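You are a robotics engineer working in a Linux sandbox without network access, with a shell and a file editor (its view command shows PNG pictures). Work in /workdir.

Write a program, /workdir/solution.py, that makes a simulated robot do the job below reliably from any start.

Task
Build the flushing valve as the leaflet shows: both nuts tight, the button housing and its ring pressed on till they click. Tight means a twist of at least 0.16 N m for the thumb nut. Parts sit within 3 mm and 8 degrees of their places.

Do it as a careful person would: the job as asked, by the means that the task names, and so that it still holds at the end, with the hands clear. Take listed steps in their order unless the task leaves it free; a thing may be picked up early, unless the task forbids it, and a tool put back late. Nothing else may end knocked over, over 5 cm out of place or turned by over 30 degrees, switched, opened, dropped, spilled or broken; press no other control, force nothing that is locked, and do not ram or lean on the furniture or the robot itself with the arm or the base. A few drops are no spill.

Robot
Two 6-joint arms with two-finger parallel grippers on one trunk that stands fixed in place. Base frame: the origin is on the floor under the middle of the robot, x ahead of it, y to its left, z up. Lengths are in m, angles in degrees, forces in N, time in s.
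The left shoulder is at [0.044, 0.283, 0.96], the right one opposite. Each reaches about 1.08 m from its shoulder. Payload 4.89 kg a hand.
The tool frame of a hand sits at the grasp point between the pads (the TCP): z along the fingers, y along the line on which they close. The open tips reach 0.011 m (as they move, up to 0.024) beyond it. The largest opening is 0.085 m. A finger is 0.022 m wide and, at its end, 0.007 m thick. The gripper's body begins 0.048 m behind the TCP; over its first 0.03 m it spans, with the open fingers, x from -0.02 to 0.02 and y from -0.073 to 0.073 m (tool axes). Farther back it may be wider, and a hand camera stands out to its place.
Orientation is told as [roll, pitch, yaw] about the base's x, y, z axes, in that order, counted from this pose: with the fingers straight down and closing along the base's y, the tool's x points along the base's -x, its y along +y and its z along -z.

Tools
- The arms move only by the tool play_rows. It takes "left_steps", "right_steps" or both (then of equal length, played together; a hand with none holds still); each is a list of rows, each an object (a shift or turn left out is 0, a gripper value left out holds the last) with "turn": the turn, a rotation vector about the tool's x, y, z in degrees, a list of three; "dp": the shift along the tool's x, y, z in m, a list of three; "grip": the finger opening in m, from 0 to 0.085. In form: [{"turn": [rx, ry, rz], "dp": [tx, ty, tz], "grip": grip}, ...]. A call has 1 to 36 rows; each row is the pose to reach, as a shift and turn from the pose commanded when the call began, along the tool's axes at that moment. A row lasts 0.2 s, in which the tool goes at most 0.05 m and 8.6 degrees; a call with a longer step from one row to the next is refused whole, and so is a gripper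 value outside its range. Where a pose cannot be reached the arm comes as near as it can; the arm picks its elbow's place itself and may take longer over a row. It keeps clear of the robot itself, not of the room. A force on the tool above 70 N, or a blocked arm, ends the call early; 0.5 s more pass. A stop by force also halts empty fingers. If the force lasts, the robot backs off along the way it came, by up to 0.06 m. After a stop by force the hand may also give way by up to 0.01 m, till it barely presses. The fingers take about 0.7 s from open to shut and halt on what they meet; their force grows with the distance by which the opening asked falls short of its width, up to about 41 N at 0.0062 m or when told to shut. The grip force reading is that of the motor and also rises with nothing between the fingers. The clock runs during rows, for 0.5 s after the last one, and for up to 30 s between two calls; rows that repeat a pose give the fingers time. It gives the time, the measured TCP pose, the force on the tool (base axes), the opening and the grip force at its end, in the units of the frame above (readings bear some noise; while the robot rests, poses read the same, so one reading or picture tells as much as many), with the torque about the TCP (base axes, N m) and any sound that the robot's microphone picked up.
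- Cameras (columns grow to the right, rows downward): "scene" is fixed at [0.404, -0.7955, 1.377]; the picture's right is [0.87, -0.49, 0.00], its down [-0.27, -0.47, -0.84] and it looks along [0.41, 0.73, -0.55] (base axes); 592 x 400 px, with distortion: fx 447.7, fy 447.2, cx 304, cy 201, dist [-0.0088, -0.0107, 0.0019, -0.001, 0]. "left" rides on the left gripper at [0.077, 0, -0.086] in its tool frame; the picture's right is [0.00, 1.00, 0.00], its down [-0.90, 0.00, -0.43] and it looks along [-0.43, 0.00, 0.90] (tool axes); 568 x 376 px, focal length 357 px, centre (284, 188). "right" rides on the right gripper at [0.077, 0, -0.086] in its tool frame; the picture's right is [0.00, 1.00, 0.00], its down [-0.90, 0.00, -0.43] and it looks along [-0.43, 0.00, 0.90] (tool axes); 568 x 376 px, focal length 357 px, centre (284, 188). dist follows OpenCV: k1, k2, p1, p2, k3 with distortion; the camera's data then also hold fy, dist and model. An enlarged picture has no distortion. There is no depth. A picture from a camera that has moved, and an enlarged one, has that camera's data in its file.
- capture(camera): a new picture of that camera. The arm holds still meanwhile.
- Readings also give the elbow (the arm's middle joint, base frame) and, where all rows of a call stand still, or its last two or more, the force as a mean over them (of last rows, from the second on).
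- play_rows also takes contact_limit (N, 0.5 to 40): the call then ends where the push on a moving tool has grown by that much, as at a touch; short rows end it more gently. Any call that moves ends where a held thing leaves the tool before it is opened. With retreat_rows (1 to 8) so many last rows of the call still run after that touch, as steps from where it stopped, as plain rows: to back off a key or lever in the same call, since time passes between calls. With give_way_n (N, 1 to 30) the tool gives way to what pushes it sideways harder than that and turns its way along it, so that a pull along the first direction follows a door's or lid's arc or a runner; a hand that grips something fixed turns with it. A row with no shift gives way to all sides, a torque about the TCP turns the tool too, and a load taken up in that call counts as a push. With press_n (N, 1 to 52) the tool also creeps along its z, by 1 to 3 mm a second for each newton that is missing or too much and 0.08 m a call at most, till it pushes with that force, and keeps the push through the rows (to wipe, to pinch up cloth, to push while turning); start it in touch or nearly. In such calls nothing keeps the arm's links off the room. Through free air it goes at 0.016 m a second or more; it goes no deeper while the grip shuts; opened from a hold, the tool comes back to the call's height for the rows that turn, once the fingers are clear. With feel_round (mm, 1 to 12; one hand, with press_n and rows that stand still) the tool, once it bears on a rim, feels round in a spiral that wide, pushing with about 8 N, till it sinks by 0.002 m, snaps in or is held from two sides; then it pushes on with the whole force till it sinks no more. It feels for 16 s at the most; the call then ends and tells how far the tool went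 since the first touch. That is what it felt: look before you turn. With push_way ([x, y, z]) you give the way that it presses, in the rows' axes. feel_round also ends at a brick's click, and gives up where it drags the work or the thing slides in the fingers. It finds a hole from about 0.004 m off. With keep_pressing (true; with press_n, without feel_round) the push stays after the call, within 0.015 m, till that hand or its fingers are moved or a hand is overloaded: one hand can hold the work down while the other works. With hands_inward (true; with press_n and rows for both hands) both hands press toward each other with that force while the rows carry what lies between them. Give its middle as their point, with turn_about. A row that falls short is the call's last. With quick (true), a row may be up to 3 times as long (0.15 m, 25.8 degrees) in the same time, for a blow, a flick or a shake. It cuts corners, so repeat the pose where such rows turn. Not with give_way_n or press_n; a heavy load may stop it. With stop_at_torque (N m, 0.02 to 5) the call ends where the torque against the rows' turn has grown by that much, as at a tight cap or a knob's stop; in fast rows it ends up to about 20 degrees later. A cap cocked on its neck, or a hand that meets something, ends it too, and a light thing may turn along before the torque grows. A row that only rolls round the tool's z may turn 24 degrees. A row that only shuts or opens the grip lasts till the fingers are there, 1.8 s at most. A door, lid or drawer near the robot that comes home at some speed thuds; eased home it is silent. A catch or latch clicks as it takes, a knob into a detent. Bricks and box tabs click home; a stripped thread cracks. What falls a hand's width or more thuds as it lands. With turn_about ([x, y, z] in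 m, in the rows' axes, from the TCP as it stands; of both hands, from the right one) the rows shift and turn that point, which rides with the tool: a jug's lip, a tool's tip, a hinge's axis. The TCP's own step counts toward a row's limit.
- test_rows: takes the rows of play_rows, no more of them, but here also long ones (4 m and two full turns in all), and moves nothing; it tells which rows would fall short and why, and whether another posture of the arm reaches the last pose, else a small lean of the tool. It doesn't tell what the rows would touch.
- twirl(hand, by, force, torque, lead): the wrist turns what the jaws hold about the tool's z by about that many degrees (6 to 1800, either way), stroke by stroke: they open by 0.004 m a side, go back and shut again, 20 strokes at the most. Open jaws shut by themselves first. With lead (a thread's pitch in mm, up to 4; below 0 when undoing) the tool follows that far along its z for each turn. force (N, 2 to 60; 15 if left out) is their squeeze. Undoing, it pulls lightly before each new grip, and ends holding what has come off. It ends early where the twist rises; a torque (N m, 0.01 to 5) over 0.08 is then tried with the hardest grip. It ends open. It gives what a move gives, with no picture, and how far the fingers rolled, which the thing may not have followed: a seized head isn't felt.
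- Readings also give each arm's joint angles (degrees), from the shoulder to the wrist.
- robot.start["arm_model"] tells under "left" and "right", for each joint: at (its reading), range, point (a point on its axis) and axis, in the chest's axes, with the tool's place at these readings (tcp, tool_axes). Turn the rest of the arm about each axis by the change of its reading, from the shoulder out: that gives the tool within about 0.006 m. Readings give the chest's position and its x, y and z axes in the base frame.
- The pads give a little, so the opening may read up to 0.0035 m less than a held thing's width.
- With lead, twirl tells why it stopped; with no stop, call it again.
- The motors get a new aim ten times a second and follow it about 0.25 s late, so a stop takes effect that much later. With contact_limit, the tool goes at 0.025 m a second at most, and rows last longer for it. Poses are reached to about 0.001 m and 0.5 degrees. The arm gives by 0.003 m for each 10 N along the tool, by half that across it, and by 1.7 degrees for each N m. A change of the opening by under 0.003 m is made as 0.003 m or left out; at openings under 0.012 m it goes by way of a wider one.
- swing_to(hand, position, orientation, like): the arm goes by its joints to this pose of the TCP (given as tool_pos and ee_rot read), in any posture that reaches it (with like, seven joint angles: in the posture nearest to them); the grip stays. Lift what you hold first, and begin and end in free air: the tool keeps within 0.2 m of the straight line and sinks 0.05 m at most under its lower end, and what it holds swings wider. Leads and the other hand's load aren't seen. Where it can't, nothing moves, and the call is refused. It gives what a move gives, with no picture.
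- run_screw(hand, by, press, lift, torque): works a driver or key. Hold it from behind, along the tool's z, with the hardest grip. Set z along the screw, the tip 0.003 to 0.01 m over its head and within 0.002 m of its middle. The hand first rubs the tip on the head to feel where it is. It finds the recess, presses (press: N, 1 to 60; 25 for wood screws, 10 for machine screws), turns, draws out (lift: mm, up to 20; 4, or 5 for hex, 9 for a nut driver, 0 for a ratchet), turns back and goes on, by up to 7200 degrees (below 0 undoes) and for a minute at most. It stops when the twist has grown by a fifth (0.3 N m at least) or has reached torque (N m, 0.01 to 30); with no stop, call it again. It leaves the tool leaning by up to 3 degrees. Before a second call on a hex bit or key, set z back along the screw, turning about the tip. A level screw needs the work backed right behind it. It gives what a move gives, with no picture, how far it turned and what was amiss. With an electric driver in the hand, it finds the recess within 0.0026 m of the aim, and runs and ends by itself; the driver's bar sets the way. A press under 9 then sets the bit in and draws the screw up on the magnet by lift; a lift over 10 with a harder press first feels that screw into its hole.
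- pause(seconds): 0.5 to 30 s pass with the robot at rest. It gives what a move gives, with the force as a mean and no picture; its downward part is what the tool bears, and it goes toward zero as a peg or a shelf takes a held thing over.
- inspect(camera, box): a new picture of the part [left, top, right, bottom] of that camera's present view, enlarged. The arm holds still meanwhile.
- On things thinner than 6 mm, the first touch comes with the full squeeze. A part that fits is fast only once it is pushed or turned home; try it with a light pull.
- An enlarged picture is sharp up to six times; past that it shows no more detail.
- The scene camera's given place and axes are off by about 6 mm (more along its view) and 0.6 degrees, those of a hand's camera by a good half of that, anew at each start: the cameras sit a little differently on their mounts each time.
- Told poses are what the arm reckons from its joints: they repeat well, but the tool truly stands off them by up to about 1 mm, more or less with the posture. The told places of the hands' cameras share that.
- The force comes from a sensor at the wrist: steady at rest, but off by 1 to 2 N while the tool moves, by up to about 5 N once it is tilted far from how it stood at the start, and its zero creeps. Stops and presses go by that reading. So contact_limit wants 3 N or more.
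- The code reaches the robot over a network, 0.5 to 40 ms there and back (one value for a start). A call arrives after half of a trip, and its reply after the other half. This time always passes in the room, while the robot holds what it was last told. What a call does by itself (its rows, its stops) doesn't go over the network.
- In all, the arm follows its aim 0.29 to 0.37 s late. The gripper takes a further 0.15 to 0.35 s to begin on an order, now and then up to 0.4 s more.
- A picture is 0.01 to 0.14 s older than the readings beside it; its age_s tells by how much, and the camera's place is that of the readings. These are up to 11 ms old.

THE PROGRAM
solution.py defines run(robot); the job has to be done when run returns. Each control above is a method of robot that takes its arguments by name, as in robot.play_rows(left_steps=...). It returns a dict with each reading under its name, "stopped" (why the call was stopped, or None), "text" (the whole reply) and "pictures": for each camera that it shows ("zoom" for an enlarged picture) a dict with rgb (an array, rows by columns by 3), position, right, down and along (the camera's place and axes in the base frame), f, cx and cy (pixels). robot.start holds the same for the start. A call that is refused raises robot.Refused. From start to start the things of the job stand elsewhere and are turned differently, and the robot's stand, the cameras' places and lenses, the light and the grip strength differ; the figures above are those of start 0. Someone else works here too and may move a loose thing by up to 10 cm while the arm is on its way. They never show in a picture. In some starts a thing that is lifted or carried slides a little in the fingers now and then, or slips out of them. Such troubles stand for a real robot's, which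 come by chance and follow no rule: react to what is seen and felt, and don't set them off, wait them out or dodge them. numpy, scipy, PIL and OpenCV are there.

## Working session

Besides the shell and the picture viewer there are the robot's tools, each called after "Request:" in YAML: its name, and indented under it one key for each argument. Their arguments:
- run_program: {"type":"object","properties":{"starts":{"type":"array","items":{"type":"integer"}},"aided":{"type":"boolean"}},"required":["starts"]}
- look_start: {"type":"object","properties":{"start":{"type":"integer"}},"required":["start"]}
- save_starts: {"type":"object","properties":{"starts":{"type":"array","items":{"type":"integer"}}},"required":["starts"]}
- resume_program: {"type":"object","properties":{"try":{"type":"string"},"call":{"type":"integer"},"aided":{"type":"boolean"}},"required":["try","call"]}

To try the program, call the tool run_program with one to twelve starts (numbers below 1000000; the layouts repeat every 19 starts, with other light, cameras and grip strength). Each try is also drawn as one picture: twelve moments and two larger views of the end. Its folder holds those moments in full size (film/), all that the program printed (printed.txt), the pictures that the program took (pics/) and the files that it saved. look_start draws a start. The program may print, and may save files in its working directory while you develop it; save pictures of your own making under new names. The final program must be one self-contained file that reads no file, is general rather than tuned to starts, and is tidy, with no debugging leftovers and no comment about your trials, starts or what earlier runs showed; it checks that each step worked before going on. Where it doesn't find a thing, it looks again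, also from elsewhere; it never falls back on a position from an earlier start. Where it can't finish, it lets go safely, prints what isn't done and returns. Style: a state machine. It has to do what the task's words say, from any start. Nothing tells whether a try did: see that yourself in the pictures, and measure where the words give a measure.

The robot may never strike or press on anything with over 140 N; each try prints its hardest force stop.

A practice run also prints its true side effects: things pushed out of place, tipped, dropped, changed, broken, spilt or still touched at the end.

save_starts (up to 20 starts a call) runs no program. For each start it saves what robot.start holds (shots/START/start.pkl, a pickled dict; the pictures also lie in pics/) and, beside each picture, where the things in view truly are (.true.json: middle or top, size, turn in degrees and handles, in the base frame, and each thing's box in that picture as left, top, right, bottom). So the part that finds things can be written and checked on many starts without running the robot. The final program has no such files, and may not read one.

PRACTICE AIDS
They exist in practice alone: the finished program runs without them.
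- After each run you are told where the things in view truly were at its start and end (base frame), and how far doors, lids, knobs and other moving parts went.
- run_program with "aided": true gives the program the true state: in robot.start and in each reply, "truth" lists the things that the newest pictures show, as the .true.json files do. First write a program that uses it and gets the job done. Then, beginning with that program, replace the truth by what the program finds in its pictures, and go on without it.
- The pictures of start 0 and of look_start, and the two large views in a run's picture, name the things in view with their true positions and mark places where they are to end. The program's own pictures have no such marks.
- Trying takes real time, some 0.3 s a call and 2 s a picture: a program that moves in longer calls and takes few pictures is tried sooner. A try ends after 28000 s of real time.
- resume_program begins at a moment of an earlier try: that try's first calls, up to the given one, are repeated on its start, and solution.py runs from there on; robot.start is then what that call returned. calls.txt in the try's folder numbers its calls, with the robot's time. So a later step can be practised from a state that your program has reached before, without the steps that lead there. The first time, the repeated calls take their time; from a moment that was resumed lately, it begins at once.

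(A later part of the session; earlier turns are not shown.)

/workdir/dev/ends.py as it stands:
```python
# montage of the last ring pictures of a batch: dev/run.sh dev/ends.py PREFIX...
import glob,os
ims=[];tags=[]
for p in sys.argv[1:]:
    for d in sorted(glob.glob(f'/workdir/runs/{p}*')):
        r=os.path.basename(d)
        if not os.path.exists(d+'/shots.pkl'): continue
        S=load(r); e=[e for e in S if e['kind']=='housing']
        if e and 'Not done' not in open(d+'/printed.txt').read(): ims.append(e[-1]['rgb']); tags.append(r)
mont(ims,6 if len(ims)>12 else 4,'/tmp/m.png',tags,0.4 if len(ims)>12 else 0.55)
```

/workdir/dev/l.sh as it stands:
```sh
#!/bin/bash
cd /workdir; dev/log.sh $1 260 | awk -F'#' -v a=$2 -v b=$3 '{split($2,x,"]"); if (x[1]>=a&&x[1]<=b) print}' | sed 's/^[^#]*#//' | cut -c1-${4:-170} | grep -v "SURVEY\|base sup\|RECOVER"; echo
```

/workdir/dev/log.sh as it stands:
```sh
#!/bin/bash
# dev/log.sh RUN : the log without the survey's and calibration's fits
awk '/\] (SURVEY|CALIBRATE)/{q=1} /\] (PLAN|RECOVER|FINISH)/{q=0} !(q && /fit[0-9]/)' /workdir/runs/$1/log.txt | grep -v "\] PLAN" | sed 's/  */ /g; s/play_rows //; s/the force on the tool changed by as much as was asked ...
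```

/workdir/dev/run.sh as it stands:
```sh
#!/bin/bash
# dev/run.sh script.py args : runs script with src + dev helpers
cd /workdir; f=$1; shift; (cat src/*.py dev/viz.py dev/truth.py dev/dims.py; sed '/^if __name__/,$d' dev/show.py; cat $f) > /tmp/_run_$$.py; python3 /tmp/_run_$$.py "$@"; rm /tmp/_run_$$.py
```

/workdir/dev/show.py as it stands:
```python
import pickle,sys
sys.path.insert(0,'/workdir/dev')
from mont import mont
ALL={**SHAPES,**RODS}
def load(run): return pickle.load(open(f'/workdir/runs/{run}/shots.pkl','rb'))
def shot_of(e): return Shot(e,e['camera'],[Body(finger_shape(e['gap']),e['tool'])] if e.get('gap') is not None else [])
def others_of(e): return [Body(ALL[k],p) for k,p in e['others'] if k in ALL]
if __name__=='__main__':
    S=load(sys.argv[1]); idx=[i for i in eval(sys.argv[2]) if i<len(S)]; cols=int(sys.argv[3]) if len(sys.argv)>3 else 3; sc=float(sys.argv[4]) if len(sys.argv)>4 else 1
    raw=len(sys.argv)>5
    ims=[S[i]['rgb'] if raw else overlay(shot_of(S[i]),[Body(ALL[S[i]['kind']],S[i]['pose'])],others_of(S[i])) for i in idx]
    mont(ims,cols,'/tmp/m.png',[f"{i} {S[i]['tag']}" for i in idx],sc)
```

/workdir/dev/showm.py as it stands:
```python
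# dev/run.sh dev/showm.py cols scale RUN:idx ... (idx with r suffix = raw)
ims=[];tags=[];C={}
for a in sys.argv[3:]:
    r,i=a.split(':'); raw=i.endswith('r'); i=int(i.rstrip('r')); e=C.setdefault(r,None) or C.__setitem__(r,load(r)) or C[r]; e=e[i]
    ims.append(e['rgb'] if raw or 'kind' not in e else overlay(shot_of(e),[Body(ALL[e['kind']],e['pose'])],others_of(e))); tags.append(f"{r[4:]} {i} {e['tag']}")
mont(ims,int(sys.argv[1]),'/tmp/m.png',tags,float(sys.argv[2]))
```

Request:
run_program:
  starts: [63,64,65,66,67,68,69,70,71,72,73,74]

```text
start 63: the program ran to its end; ended at 1214 s after 636 calls; force stops 0; side effects: none; picture: runs/040_start63/film.png
truly, at the start (base frame, m): flushing valve base middle [0.83, -0.088, 0.819], turned 6.0 degrees; valve seal middle [0.697, 0.353, 0.747], turned -159.0 degrees; overflow pipe middle [0.689, -0.013, 0.796], turned -118.0 degrees; large float middle [0.754, 0.191, 0.757], turned -133.0 degrees; small float middle [0.72, 0.078, 0.75], turned -116.0 degrees; valve bridge middle [0.937, -0.335, 0.745], turned -38.0 degrees; large button middle [0.98, 0.041, 0.752], turned 136.0 degrees; small button middle [0.698, -0.114, 0.752], turned -83.0 degrees; thumb nut middle [0.841, 0.138, 0.748], turned -74.0 degrees; thumb nut middle [0.862, -0.228, 0.748], turned 119.0 degrees; button housing middle [0.766, -0.38, 0.758], turned -113.0 degrees; button ring middle [0.699, -0.217, 0.747], turned 90.0 degrees
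truly, at the end (base frame, m): flushing valve base middle [0.75, -0.023, 0.819], turned -19.0 degrees; valve seal middle [0.751, -0.023, 0.777], turned -137.0 degrees; overflow pipe middle [0.75, -0.023, 0.84], turned -122.0 degrees; large float middle [0.751, -0.024, 0.813], turned -135.0 degrees; small float middle [0.75, -0.023, 0.84], turned -53.0 degrees; valve bridge middle [0.751, -0.023, 0.88], turned -19.0 degrees; large button middle [0.742, -0.02, 0.923], turned -19.0 degrees; small button middle [0.761, -0.025, 0.923], turned -19.0 degrees; thumb nut middle [0.793, -0.038, 0.893], turned -128.0 degrees; thumb nut middle [0.708, -0.009, 0.893], turned -127.0 degrees; button housing middle [0.751, -0.023, 0.903], turned -72.0 degrees; button ring middle [0.751, -0.023, 0.919], turned 101.0 degrees
aim: the right arm was stopped: stopped in row 5 (right hand): the held thing left the tool; the commanded pose is now the measured one

start 64: the program ran to its end; ended at 1293 s after 682 calls; force stops 0; side effects: none; picture: runs/040_start64/film.png
truly, at the start (base frame, m): flushing valve base middle [0.902, -0.069, 0.819], turned -33.0 degrees; valve seal middle [0.706, 0.366, 0.747], turned -127.0 degrees; overflow pipe middle [0.925, 0.1, 0.796], turned -167.0 degrees; large float middle [0.74, 0.172, 0.757], turned -68.0 degrees; small float middle [0.74, 0.028, 0.75], turned 84.0 degrees; valve bridge middle [0.872, -0.234, 0.745], turned -83.0 degrees; large button middle [0.824, 0.191, 0.752], turned -134.0 degrees; small button middle [0.689, -0.183, 0.752], turned -127.0 degrees; thumb nut middle [0.791, 0.095, 0.748], turned -16.0 degrees; thumb nut middle [0.781, -0.111, 0.748], turned -70.0 degrees; button housing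 middle [0.769, -0.173, 0.758], turned 80.0 degrees; button ring middle [0.748, -0.34, 0.747], turned 7.0 degrees
truly, at the end (base frame, m): flushing valve base middle [0.755, -0.033, 0.819], turned -28.0 degrees; valve seal middle [0.755, -0.034, 0.777], turned -119.0 degrees; overflow pipe middle [0.755, -0.034, 0.84], turned -180.0 degrees; large float middle [0.755, -0.033, 0.813], turned -78.0 degrees; small float middle [0.756, -0.033, 0.84], turned 58.0 degrees; valve bridge middle [0.755, -0.033, 0.88], turned -28.0 degrees; large button middle [0.748, -0.029, 0.923], turned -28.0 degrees; small button middle [0.766, -0.039, 0.923], turned -28.0 degrees; thumb nut middle [0.795, -0.054, 0.893], turned 76.0 degrees; thumb nut middle [0.716, -0.012, 0.893], turned 166.0 degrees; button housing middle [0.755, -0.033, 0.903], turned 81.0 degrees; button ring middle [0.755, -0.033, 0.919], turned -18.0 degrees
aim: the left arm was stopped: stopped in row 4 (left hand): the held thing left the tool; the commanded pose is now the measured one

start 65: the program ran to its end; ended at 1192 s after 625 calls; force stops 0; side effects: none; picture: runs/040_start65/film.png
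truly, at the start (base frame, m): flushing valve base middle [0.887, 0.035, 0.819], turned 98.0 degrees; valve seal middle [0.707, 0.129, 0.747], turned -39.0 degrees; overflow pipe middle [0.966, 0.3, 0.796], turned 64.0 degrees; large float middle [0.856, 0.163, 0.757], turned -125.0 degrees; small float middle [0.74, 0.472, 0.75], turned 96.0 degrees; valve bridge middle [0.959, -0.159, 0.745], turned 36.0 degrees; large button middle [0.841, -0.122, 0.752], turned -148.0 degrees; small button middle [0.736, -0.028, 0.752], turned 30.0 degrees; thumb nut middle [0.716, -0.081, 0.748], turned 173.0 degrees; thumb nut middle [0.743, -0.203, 0.748], turned 102.0 degrees; button housing middle [0.834, -0.277, 0.758], turned 115.0 degrees; button ring middle [0.713, -0.323, 0.747], turned 104.0 degrees
truly, at the end (base frame, m): flushing valve base middle [0.749, -0.006, 0.819], turned 147.0 degrees; valve seal middle [0.748, -0.006, 0.777], turned 9.0 degrees; overflow pipe middle [0.748, -0.006, 0.84], turned 32.0 degrees; large float middle [0.749, -0.007, 0.813], turned -141.0 degrees; small float middle [0.748, -0.006, 0.84], turned 47.0 degrees; valve bridge middle [0.748, -0.005, 0.88], turned -34.0 degrees; large button middle [0.741, -0.001, 0.923], turned -32.0 degrees; small button middle [0.758, -0.011, 0.923], turned -32.0 degrees; thumb nut middle [0.786, -0.03, 0.893], turned -128.0 degrees; thumb nut middle [0.711, 0.019, 0.893], turned -165.0 degrees; button housing middle [0.748, -0.005, 0.903], turned 126.0 degrees; button ring middle [0.748, -0.005, 0.919], turned 146.0 degrees

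start 66: the program ran to its end; ended at 1059 s after 534 calls; force stops 0; side effects: none; picture: runs/040_start66/film.png
truly, at the start (base frame, m): flushing valve base middle [0.861, -0.182, 0.819], turned 79.0 degrees; valve seal middle [0.728, 0.145, 0.747], turned -68.0 degrees; overflow pipe middle [1.015, 0.043, 0.796], turned -30.0 degrees; large float middle [0.702, -0.172, 0.757], turned -134.0 degrees; small float middle [0.706, -0.045, 0.75], turned 17.0 degrees; valve bridge middle [0.954, -0.356, 0.745], turned 70.0 degrees; large button middle [0.752, 0.038, 0.752], turned -8.0 degrees; small button middle [0.876, -0.537, 0.752], turned 151.0 degrees; thumb nut middle [0.851, -0.005, 0.748], turned 78.0 degrees; thumb nut middle [0.643, -0.345, 0.748], turned -154.0 degrees; button housing middle [0.728, -0.415, 0.758], turned -107.0 degrees; button ring middle [0.753, -0.317, 0.747], turned 137.0 degrees
truly, at the end (base frame, m): flushing valve base middle [0.838, -0.186, 0.819], turned 60.0 degrees; valve seal middle [0.838, -0.186, 0.777], turned -72.0 degrees; overflow pipe middle [0.837, -0.186, 0.84], turned -59.0 degrees; large float middle [0.837, -0.186, 0.813], turned -133.0 degrees; small float middle [0.838, -0.186, 0.84], turned 17.0 degrees; valve bridge middle [0.838, -0.186, 0.88], turned 60.0 degrees; large button middle [0.842, -0.18, 0.923], turned -120.0 degrees; small button middle [0.831, -0.197, 0.923], turned -120.0 degrees; thumb nut middle [0.816, -0.225, 0.893], turned 71.0 degrees; thumb nut middle [0.86, -0.147, 0.893], turned -149.0 degrees; button housing middle [0.838, -0.186, 0.903], turned -77.0 degrees; button ring middle [0.838, -0.186, 0.919], turned 137.0 degrees

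start 67: the program ran to its end; ended at 1284 s after 694 calls; force stops 0; side effects: none; picture: runs/040_start67/film.png
truly, at the start (base frame, m): flushing valve base middle [0.71, -0.13, 0.819], turned -134.0 degrees; valve seal middle [0.867, 0.055, 0.747], turned -75.0 degrees; overflow pipe middle [1.007, 0.096, 0.796], turned 30.0 degrees; large float middle [0.714, 0.136, 0.757], turned -176.0 degrees; small float middle [0.889, 0.162, 0.75], turned 140.0 degrees; valve bridge middle [0.876, -0.092, 0.745], turned 10.0 degrees; large button middle [0.677, 0.056, 0.752], turned 22.0 degrees; small button middle [0.912, -0.203, 0.752], turned -81.0 degrees; thumb nut middle [0.862, -0.169, 0.748], turned -97.0 degrees; thumb nut middle [0.729, -0.391, 0.748], turned 93.0 degrees; button housing middle [0.792, -0.455, 0.758], turned 133.0 degrees; button ring middle [0.753, -0.295, 0.747], turned -87.0 degrees
truly, at the end (base frame, m): flushing valve base middle [0.703, -0.087, 0.819], turned -122.0 degrees; valve seal middle [0.703, -0.087, 0.777], turned -136.0 degrees; overflow pipe middle [0.703, -0.087, 0.84], turned -48.0 degrees; large float middle [0.703, -0.086, 0.813], turned 108.0 degrees; small float middle [0.703, -0.086, 0.84], turned 80.0 degrees; valve bridge middle [0.704, -0.087, 0.88], turned -122.0 degrees; large button middle [0.699, -0.094, 0.923], turned 58.0 degrees; small button middle [0.71, -0.077, 0.923], turned 59.0 degrees; thumb nut middle [0.726, -0.049, 0.893], turned -72.0 degrees; thumb nut middle [0.679, -0.126, 0.893], turned 108.0 degrees; button housing middle [0.704, -0.087, 0.903], turned 160.0 degrees; button ring middle [0.704, -0.087, 0.919], turned -90.0 degrees
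set_down: the left arm was stopped: stopped in row 7 (left hand): the held thing left the tool; the commanded pose is now the measured one
pick: the bridge is not where it was

start 68: the program ran to its end; ended at 1305 s after 696 calls; force stops 0; side effects: none; picture: runs/040_start68/film.png
truly, at the start (base frame, m): flushing valve base middle [0.865, 0.032, 0.819], turned 172.0 degrees; valve seal middle [0.784, 0.4, 0.747], turned -77.0 degrees; overflow pipe middle [0.736, 0.197, 0.796], turned -159.0 degrees; large float middle [0.832, 0.218, 0.757], turned -138.0 degrees; small float middle [0.87, 0.326, 0.75], turned -90.0 degrees; valve bridge middle [0.868, -0.182, 0.745], turned 116.0 degrees; large button middle [0.7, -0.052, 0.752], turned 100.0 degrees; small button middle [0.743, 0.052, 0.752], turned 102.0 degrees; thumb nut middle [0.748, 0.295, 0.748], turned -100.0 degrees; thumb nut middle [0.766, -0.13, 0.748], turned -96.0 degrees; button housing middle [0.779, -0.309, 0.758], turned -113.0 degrees; button ring middle [0.769, -0.222, 0.747], turned 86.0 degrees
truly, at the end (base frame, m): flushing valve base middle [0.753, 0.003, 0.819], turned 171.0 degrees; valve seal middle [0.753, 0.003, 0.777], turned -143.0 degrees; overflow pipe middle [0.753, 0.002, 0.84], turned 161.0 degrees; large float middle [0.752, 0.002, 0.813], turned -162.0 degrees; small float middle [0.752, 0.003, 0.84], turned -129.0 degrees; valve bridge middle [0.753, 0.002, 0.88], turned 171.0 degrees; large button middle [0.745, 0.003, 0.923], turned -9.0 degrees; small button middle [0.764, 0.001, 0.923], turned -9.0 degrees; thumb nut middle [0.798, -0.004, 0.893], turned -161.0 degrees; thumb nut middle [0.709, 0.01, 0.893], turned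 -172.0 degrees; button housing middle [0.753, 0.002, 0.903], turned -62.0 degrees; button ring middle [0.753, 0.002, 0.919], turned 107.0 degrees
pick: the small button is not where it was

start 69: the program ran to its end; ended at 1081 s after 557 calls; force stops 0; side effects: none; picture: runs/040_start69/film.png
truly, at the start (base frame, m): flushing valve base middle [0.71, 0.023, 0.819], turned 4.0 degrees; valve seal middle [0.925, 0.075, 0.747], turned -145.0 degrees; overflow pipe middle [0.841, -0.022, 0.796], turned 118.0 degrees; large float middle [0.811, 0.196, 0.757], turned -95.0 degrees; small float middle [0.676, 0.158, 0.75], turned -37.0 degrees; valve bridge middle [0.994, -0.13, 0.745], turned 88.0 degrees; large button middle [0.782, -0.231, 0.752], turned -45.0 degrees; small button middle [0.937, -0.027, 0.752], turned -27.0 degrees; thumb nut middle [0.721, -0.136, 0.748], turned -160.0 degrees; thumb nut middle [0.73, -0.264, 0.748], turned 176.0 degrees; button housing middle [0.912, -0.38, 0.758], turned -86.0 degrees; button ring middle [0.95, -0.271, 0.747], turned 36.0 degrees
truly, at the end (base frame, m): flushing valve base middle [0.71, 0.022, 0.819], turned -10.0 degrees; valve seal middle [0.71, 0.022, 0.777], turned 168.0 degrees; overflow pipe middle [0.71, 0.022, 0.841], turned 108.0 degrees; large float middle [0.71, 0.022, 0.813], turned -137.0 degrees; small float middle [0.709, 0.022, 0.84], turned -62.0 degrees; valve bridge middle [0.711, 0.022, 0.88], turned 169.0 degrees; large button middle [0.702, 0.024, 0.923], turned -14.0 degrees; small button middle [0.722, 0.021, 0.923], turned -14.0 degrees; thumb nut middle [0.755, 0.014, 0.893], turned 123.0 degrees; thumb nut middle [0.666, 0.03, 0.893],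 turned 100.0 degrees; button housing middle [0.711, 0.022, 0.903], turned -66.0 degrees; button ring middle [0.711, 0.022, 0.919], turned 85.0 degrees

start 70: the program ran to its end; ended at 1235 s after 649 calls; force stops 0; side effects: none; picture: runs/040_start70/film.png
truly, at the start (base frame, m): flushing valve base middle [0.801, -0.089, 0.819], turned 168.0 degrees; valve seal middle [0.699, 0.332, 0.747], turned 178.0 degrees; overflow pipe middle [0.73, 0.219, 0.796], turned -103.0 degrees; large float middle [0.779, 0.325, 0.757], turned -69.0 degrees; small float middle [0.888, 0.208, 0.75], turned -20.0 degrees; valve bridge middle [0.947, -0.173, 0.745], turned -59.0 degrees; large button middle [0.773, 0.018, 0.752], turned 86.0 degrees; small button middle [0.81, 0.099, 0.752], turned 79.0 degrees; thumb nut middle [0.992, 0.014, 0.748], turned 151.0 degrees; thumb nut middle [1.051, -0.137, 0.748], turned -163.0 degrees; button housing middle [0.891, -0.366, 0.758], turned 13.0 degrees; button ring middle [0.738, -0.274, 0.747], turned 93.0 degrees
truly, at the end (base frame, m): flushing valve base middle [0.756, -0.026, 0.819], turned 138.0 degrees; valve seal middle [0.755, -0.026, 0.777], turned -178.0 degrees; overflow pipe middle [0.756, -0.026, 0.84], turned -145.0 degrees; large float middle [0.757, -0.027, 0.813], turned -109.0 degrees; small float middle [0.756, -0.026, 0.84], turned -46.0 degrees; valve bridge middle [0.756, -0.026, 0.88], turned -42.0 degrees; large button middle [0.75, -0.02, 0.923], turned -42.0 degrees; small button middle [0.765, -0.034, 0.923], turned -42.0 degrees; thumb nut middle [0.789, -0.056, 0.893], turned -109.0 degrees; thumb nut middle [0.722, 0.004, 0.893], turned -59.0 degrees; button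 housing middle [0.756, -0.026, 0.903], turned 17.0 degrees; button ring middle [0.756, -0.026, 0.919], turned 127.0 degrees
pick: the large float is not where it was

start 71: the program ran to its end; ended at 1100 s after 535 calls; force stops 0; side effects: none; picture: runs/040_start71/film.png
truly, at the start (base frame, m): flushing valve base middle [0.89, 0.034, 0.819], turned 157.0 degrees; valve seal middle [0.701, 0.232, 0.747], turned -147.0 degrees; overflow pipe middle [0.677, -0.201, 0.796], turned 156.0 degrees; large float middle [0.814, 0.218, 0.757], turned -150.0 degrees; small float middle [0.665, -0.033, 0.75], turned -32.0 degrees; valve bridge middle [0.91, -0.149, 0.745], turned -116.0 degrees; large button middle [0.898, -0.261, 0.752], turned -131.0 degrees; small button middle [0.986, -0.383, 0.752], turned 51.0 degrees; thumb nut middle [0.748, -0.06, 0.748], turned -98.0 degrees; thumb nut middle [0.813, -0.208, 0.748], turned 1.0 degrees; button housing middle [0.747, -0.319, 0.758], turned -93.0 degrees; button ring middle [0.794, -0.399, 0.747], turned -2.0 degrees
truly, at the end (base frame, m): flushing valve base middle [0.726, 0.073, 0.819], turned 165.0 degrees; valve seal middle [0.726, 0.073, 0.777], turned -116.0 degrees; overflow pipe middle [0.726, 0.073, 0.84], turned 154.0 degrees; large float middle [0.727, 0.073, 0.813], turned -179.0 degrees; small float middle [0.726, 0.074, 0.84], turned -78.0 degrees; valve bridge middle [0.727, 0.074, 0.88], turned 165.0 degrees; large button middle [0.719, 0.076, 0.923], turned -15.0 degrees; small button middle [0.739, 0.071, 0.923], turned -16.0 degrees; thumb nut middle [0.77, 0.062, 0.893], turned -178.0 degrees; thumb nut middle [0.683, 0.085, 0.893], turned -63.0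 degrees; button housing middle [0.727, 0.074, 0.903], turned -62.0 degrees; button ring middle [0.727, 0.074, 0.919], turned 42.0 degrees

start 72: the program ran to its end; ended at 1275 s after 695 calls; force stops 0; side effects: none; picture: runs/040_start72/film.png
truly, at the start (base frame, m): flushing valve base middle [0.845, 0.132, 0.819], turned -88.0 degrees; valve seal middle [0.835, 0.471, 0.747], turned 11.0 degrees; overflow pipe middle [1.025, 0.233, 0.796], turned -150.0 degrees; large float middle [0.912, 0.257, 0.757], turned 177.0 degrees; small float middle [0.931, 0.418, 0.75], turned -82.0 degrees; valve bridge middle [0.998, 0.088, 0.745], turned 26.0 degrees; large button middle [0.664, -0.214, 0.752], turned -23.0 degrees; small button middle [0.692, 0.161, 0.752], turned -18.0 degrees; thumb nut middle [0.706, 0.083, 0.748], turned 178.0 degrees; thumb nut middle [0.788, -0.103, 0.748], turned -110.0 degrees; button housing middle [0.858, -0.071, 0.758], turned 97.0 degrees; button ring middle [0.7, -0.034, 0.747], turned 67.0 degrees
truly, at the end (base frame, m): flushing valve base middle [0.825, 0.127, 0.819], turned -97.0 degrees; valve seal middle [0.825, 0.126, 0.777], turned -24.0 degrees; overflow pipe middle [0.825, 0.127, 0.84], turned 173.0 degrees; large float middle [0.825, 0.127, 0.813], turned 123.0 degrees; small float middle [0.824, 0.127, 0.84], turned -149.0 degrees; valve bridge middle [0.826, 0.127, 0.88], turned -97.0 degrees; large button middle [0.827, 0.135, 0.923], turned -97.0 degrees; small button middle [0.824, 0.114, 0.923], turned -96.0 degrees; thumb nut middle [0.82, 0.082, 0.893], turned -140.0 degrees; thumb nut middle [0.831, 0.171, 0.893], turned -51.0 degrees; button housing middle [0.826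, 0.127, 0.903], turned -31.0 degrees; button ring middle [0.826, 0.127, 0.919], turned 31.0 degrees
pick: the housing is not where it was
check: the seal is not where it was

start 73: the program ran to its end; ended at 1132 s after 594 calls; force stops 0; side effects: none; picture: runs/040_start73/film.png
truly, at the start (base frame, m): flushing valve base middle [0.907, -0.134, 0.819], turned 169.0 degrees; valve seal middle [0.851, -0.003, 0.747], turned -148.0 degrees; overflow pipe middle [0.869, 0.122, 0.796], turned 153.0 degrees; large float middle [0.7, 0.074, 0.757], turned 59.0 degrees; small float middle [0.757, -0.14, 0.75], turned 40.0 degrees; valve bridge middle [0.983, -0.432, 0.745], turned -1.0 degrees; large button middle [0.71, -0.345, 0.752], turned -123.0 degrees; small button middle [0.794, 0.065, 0.752], turned 77.0 degrees; thumb nut middle [0.729, -0.065, 0.748], turned -159.0 degrees; thumb nut middle [0.673, -0.152, 0.748], turned 79.0 degrees; button housing middle [0.858, -0.317, 0.758], turned 163.0 degrees; button ring middle [0.803, -0.51, 0.747], turned 26.0 degrees
truly, at the end (base frame, m): flushing valve base middle [0.842, -0.172, 0.819], turned -178.0 degrees; valve seal middle [0.842, -0.172, 0.777], turned -148.0 degrees; overflow pipe middle [0.843, -0.172, 0.84], turned 139.0 degrees; large float middle [0.843, -0.172, 0.813], turned 30.0 degrees; small float middle [0.842, -0.172, 0.84], turned 27.0 degrees; valve bridge middle [0.843, -0.172, 0.88], turned 2.0 degrees; large button middle [0.836, -0.171, 0.923], turned 0.0 degrees; small button middle [0.855, -0.172, 0.923], turned 0.0 degrees; thumb nut middle [0.887, -0.17, 0.893], turned 137.0 degrees; thumb nut middle [0.797, -0.173, 0.893], turned 14.0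 degrees; button housing middle [0.843, -0.172, 0.903], turned 165.0 degrees; button ring middle [0.843, -0.172, 0.919], turned 13.0 degrees

start 74: the program ran to its end; ended at 1386 s after 766 calls; force stops 0; side effects: none; picture: runs/040_start74/film.png
truly, at the start (base frame, m): flushing valve base middle [0.938, -0.162, 0.819], turned 121.0 degrees; valve seal middle [0.728, 0.026, 0.747], turned -58.0 degrees; overflow pipe middle [0.868, 0.017, 0.796], turned -52.0 degrees; large float middle [0.733, 0.238, 0.757], turned 3.0 degrees; small float middle [0.86, 0.162, 0.75], turned 81.0 degrees; valve bridge middle [0.861, -0.34, 0.745], turned 40.0 degrees; large button middle [0.677, -0.251, 0.752], turned -165.0 degrees; small button middle [0.715, -0.345, 0.752], turned -87.0 degrees; thumb nut middle [0.94, 0.033, 0.748], turned 133.0 degrees; thumb nut middle [0.778, -0.173, 0.748], turned 35.0 degrees; button housing middle [0.71, -0.145, 0.758], turned -113.0 degrees; button ring middle [0.695, -0.44, 0.747], turned 37.0 degrees
truly, at the end (base frame, m): flushing valve base middle [0.759, -0.013, 0.819], turned 131.0 degrees; valve seal middle [0.758, -0.013, 0.777], turned -50.0 degrees; overflow pipe middle [0.759, -0.013, 0.84], turned -70.0 degrees; large float middle [0.758, -0.013, 0.813], turned -29.0 degrees; small float middle [0.758, -0.014, 0.84], turned 62.0 degrees; valve bridge middle [0.759, -0.012, 0.88], turned -49.0 degrees; large button middle [0.753, -0.006, 0.923], turned -48.0 degrees; small button middle [0.767, -0.022, 0.923], turned -50.0 degrees; thumb nut middle [0.788, -0.047, 0.893], turned -173.0 degrees; thumb nut middle [0.729, 0.021, 0.893], turned 109.0 degrees; button housing middle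 [0.759, -0.012, 0.903], turned -130.0 degrees; button ring middle [0.759, -0.012, 0.919], turned 93.0 degrees
set_down: the left arm was stopped: stopped in row 6 (left hand): the held thing left the tool; the commanded pose is now the measured one
pick: the seal is not where it was
```

```bash
cd /workdir; cp solution.py dev/good_040.py; dev/run.sh dev/ends.py 040; dev/sum.sh 040 | cut -c1-210
```

```text
== 040_start63 [1205.6 #632] 
  #178 SET_DOWN large button left: in hand change [-0.9 -0.03 -0.26] [ 0. -2.2 0.2]
  #347 AIM bridge right: LOST/THUD  z [0.8794, -0.267, 0.8064] gap 0.02
  #347 AIM bridge right: the right arm was stopped: stopped in row 5 (right hand): the held thing left the tool
  #585 INSERT large button left: over seat 8.54 F [ 0. 0.7 -0.1]
  #586 INSERT large button left: play_rows {'press_n': 8, 'feel_round': 2} stopped= None []
== 040_start64 [1284.4 #678] 
  #229 AIM seal left: LOST/THUD  z [0.7193, 0.3057, 0.8112] gap 0.0
  #229 AIM seal left: the left arm was stopped: stopped in row 4 (left hand): the held thing left the tool
  #483 INSERT nut left: over seat 13.13 F [-0.7 -0.5 0.7]
  #484 INSERT nut left: play_rows {'press_n': 8, 'feel_round': 2} stopped= None []
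== 040_start65 [1183.7 #621] 
  #103 CALIBRATE nut right: fit49 base sup 0.61 c 0.55
  #103 CALIBRATE nut right: fit50 base sup 0.58 c 0.52
  #107 CALIBRATE nut right: fit51 base sup 0.66 c 0.54
  #320 AIM pipe left: in hand change [ 0.66 0.91 13.79] [-0.7 0.2 0. ]
  #409 AIM bridge right: in hand change [-0.37 -0.07 5.12] [ 0.1 -0. 0. ]
  #571 INSERT large button right: over seat 9.32 F [-0.1 -0.5 1. ]
  #572 INSERT large button right: play_rows {'press_n': 8, 'feel_round': 2} stopped= None []
== 040_start66 [1050.1 #530] 
== 040_start67 [1276.0 #690] 
  #138 SET_DOWN pipe left: LOST/THUD  z [0.9258, 0.2256, 0.8895] gap 0.0
  #138 SET_DOWN pipe left: the left arm was stopped: stopped in row 7 (left hand): the held thing left the tool
  #234 PICK pipe left: fit122 pipe sup 0.61 c 0.39
  #245 SET_DOWN pipe left: in hand change [-2.22 -0.21 2.97] [ 0.9 -0. 0. ]
  #285 PICK pipe left: fit135 pipe sup 0.54 c 0.45
  #297 AIM pipe left: in hand change [-3.94 0.6 4.71] [ 0. -1.2 -0. ]
  #303 INSERT pipe left: over seat 3.64 F [-0.1 0.2 0.7]
  #303 INSERT pipe left: over seat 3.64 F [-0.1 0.2 0.7]
  #402 PICK bridge right: fit167 bridge sup 0.16 c 0.11
  #402 PICK bridge right: the bridge is not where it was
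  #680 INSERT ring right: over seat 13.00 F [ 0. -0.3 -1.2]
  #681 INSERT ring right: play_rows {'press_n': 8, 'feel_round': 2} stopped= None []
== 040_start68 [1296.5 #692] 
  #80 PICK small button left: fit45 small button sup 0.12 c 0.11
  #80 PICK small button left: the small button is not where it was
  #173 SET_DOWN large button right: in hand change [-0.64 -0.13 1.99] [-0.2 2.4 1. ]
== 040_start69 [1072.5 #553] 
  #116 SET_DOWN bridge right: in hand change [-0.45 3.35 1.41] [-0.2 0.2 -0.1]
== 040_start70 [1225.9 #645] 
  #304 PICK large float left: fit86 large float sup 0.18 c 0.09
  #304 PICK large float left: the large float is not where it was
== 040_start71 [1090.9 #531] 
== 040_start72 [1266.7 #691] 
  #82 CALIBRATE base right: fit40 base sup 0.64 c 0.61
  #174 SET_DOWN bridge left: in hand change [-0.64 -2.6 -0.76] [ 0.8 -0.5 -0.4]
  #186 PICK housing right: fit69 housing sup 0.12 c 0.10
  #186 PICK housing right: the housing is not where it was
  #290 CHECK seal left: fit158 seal sup 0.36 c 0.30
  #290 CHECK seal left: fit159 seal sup 0.34 c 0.28
  #290 CHECK seal left: the seal is not where it was
  #555 PICK housing left: fit313 housing sup 0.56 c 0.55
== 040_start73 [1123.2 #590] 
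  #116 CALIBRATE pipe left: fit48 base sup 0.62 c 0.58
  #211 SET_DOWN small button right: in hand change [ 0.67 -0.21 1.18] [-0.1 2.8 0.3]
  #233 SET_DOWN bridge right: in hand change [0.19 2.73 0.21] [-0.3 0.1 -0.2]
== 040_start74 [1376.9 #762] 
  #52 CALIBRATE seal left: fit40 base sup 0.58 c 0.49
  #93 SET_DOWN seal left: LOST/THUD  z [0.6903, 0.1256, 0.8114] gap 0.0
  #93 SET_DOWN seal left: the left arm was stopped: stopped in row 6 (left hand): the held thing left the tool
  #340 PICK seal left: fit179 seal sup 0.12 c 0.07
  #340 PICK seal left: the seal is not where it was
  #722 INSERT large button right: over seat 8.31 F [ 0. -0.4 1.7]
  #723 INSERT large button right: play_rows {'press_n': 8, 'feel_round': 2} stopped= it sank and bears again, or is held from two sides; the commanded pose []
```

View /tmp/m.png

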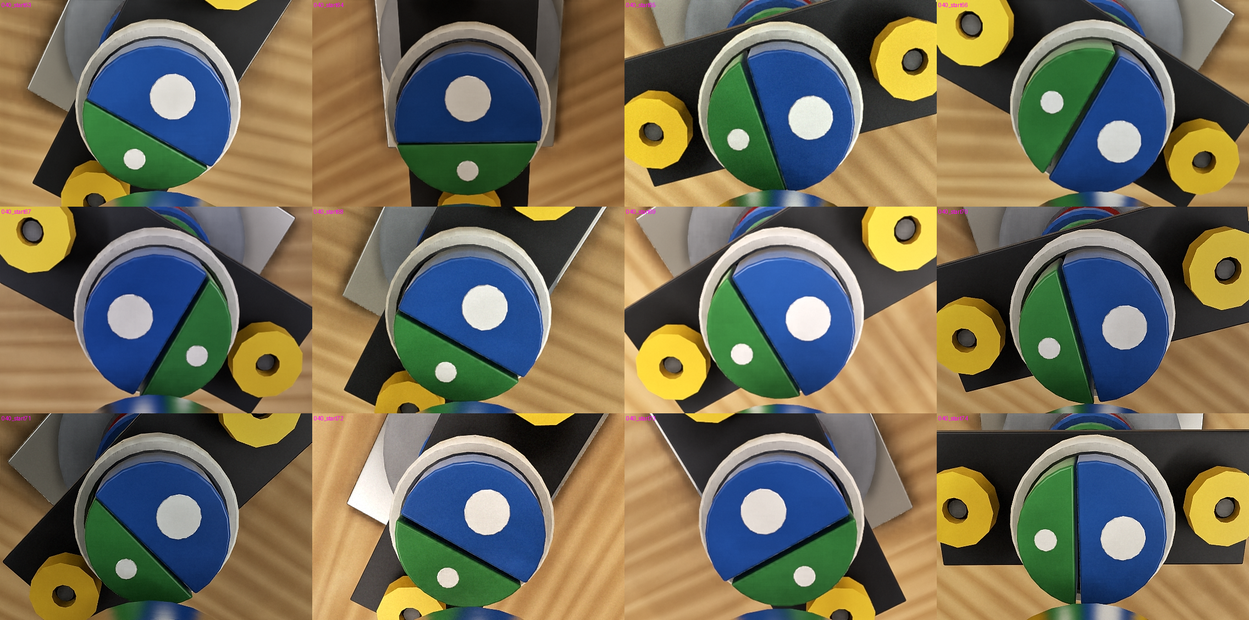

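```bash
cd /workdir && dev/l.sh 040_start72 276 345 170 | grep -v "fit.* sup 0.[0-4]" | head -50; dev/run.sh dev/showm.py 3 0.75 040_start72:158 040_start72:158r 040_start72:313 040_start67:122 040_start67:135 040_start67:135r
```

```text
276] fit155 ? sup 0.93 c 0.90 d [-0.1 0.6 0.5] r [ 0. -0. 5.9] at [824.2 125.5 741.6]
277] fit156 pin sup 0.95 c 0.86 d [-0.1 0. -0. ] r [ 0. -0. -0.] at [824.2 125.4 741. ]
277] INSERT seal left
281] {'contact_limit': 5} stopped= TOUCH [] F [-0.1, -0.5, 0.4] T [0.09, 0.01, 0.03] z [0.8241, 0.1255, 0.8515] gap 0.018
281] grip 18.0 of 26 force 41.6
281] over seat 50.00 F [-0.1 -0.5 0.4]
284] {'contact_limit': 8} stopped= TOUCH [] F [-0.1, -0.6, 1.5] T [0.09, 0.03, 0.04] z [0.8241, 0.1255, 0.8471] gap 0.0272
284] CHECK seal left
289] fit157 ? sup 0.86 c 0.84 d [0.6 0.1 0.1] r [-0. -0.1 20.1] at [824.9 125.5 741.2]
290] SETBACK the seal is not where it was
337] found [('seal', array([825., 126., 814.]), 13), ('housing', array([856., 12., 741.]), 0)]
337] -> PICK ('seal', 'left', 0) None 1.3s
337] PICK seal left
342] fit262 seal sup 0.98 c 0.96 d [ 0.3 -0.2 -0.1] r [ 0. -0. 0.] at [825.1 125.9 813.8]
345] fit263 seal sup 0.98 c 0.95 d [-0.2 0.1 0.2] r [-0. 0.1 0. ] at [824.9 125.9 814. ]
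```

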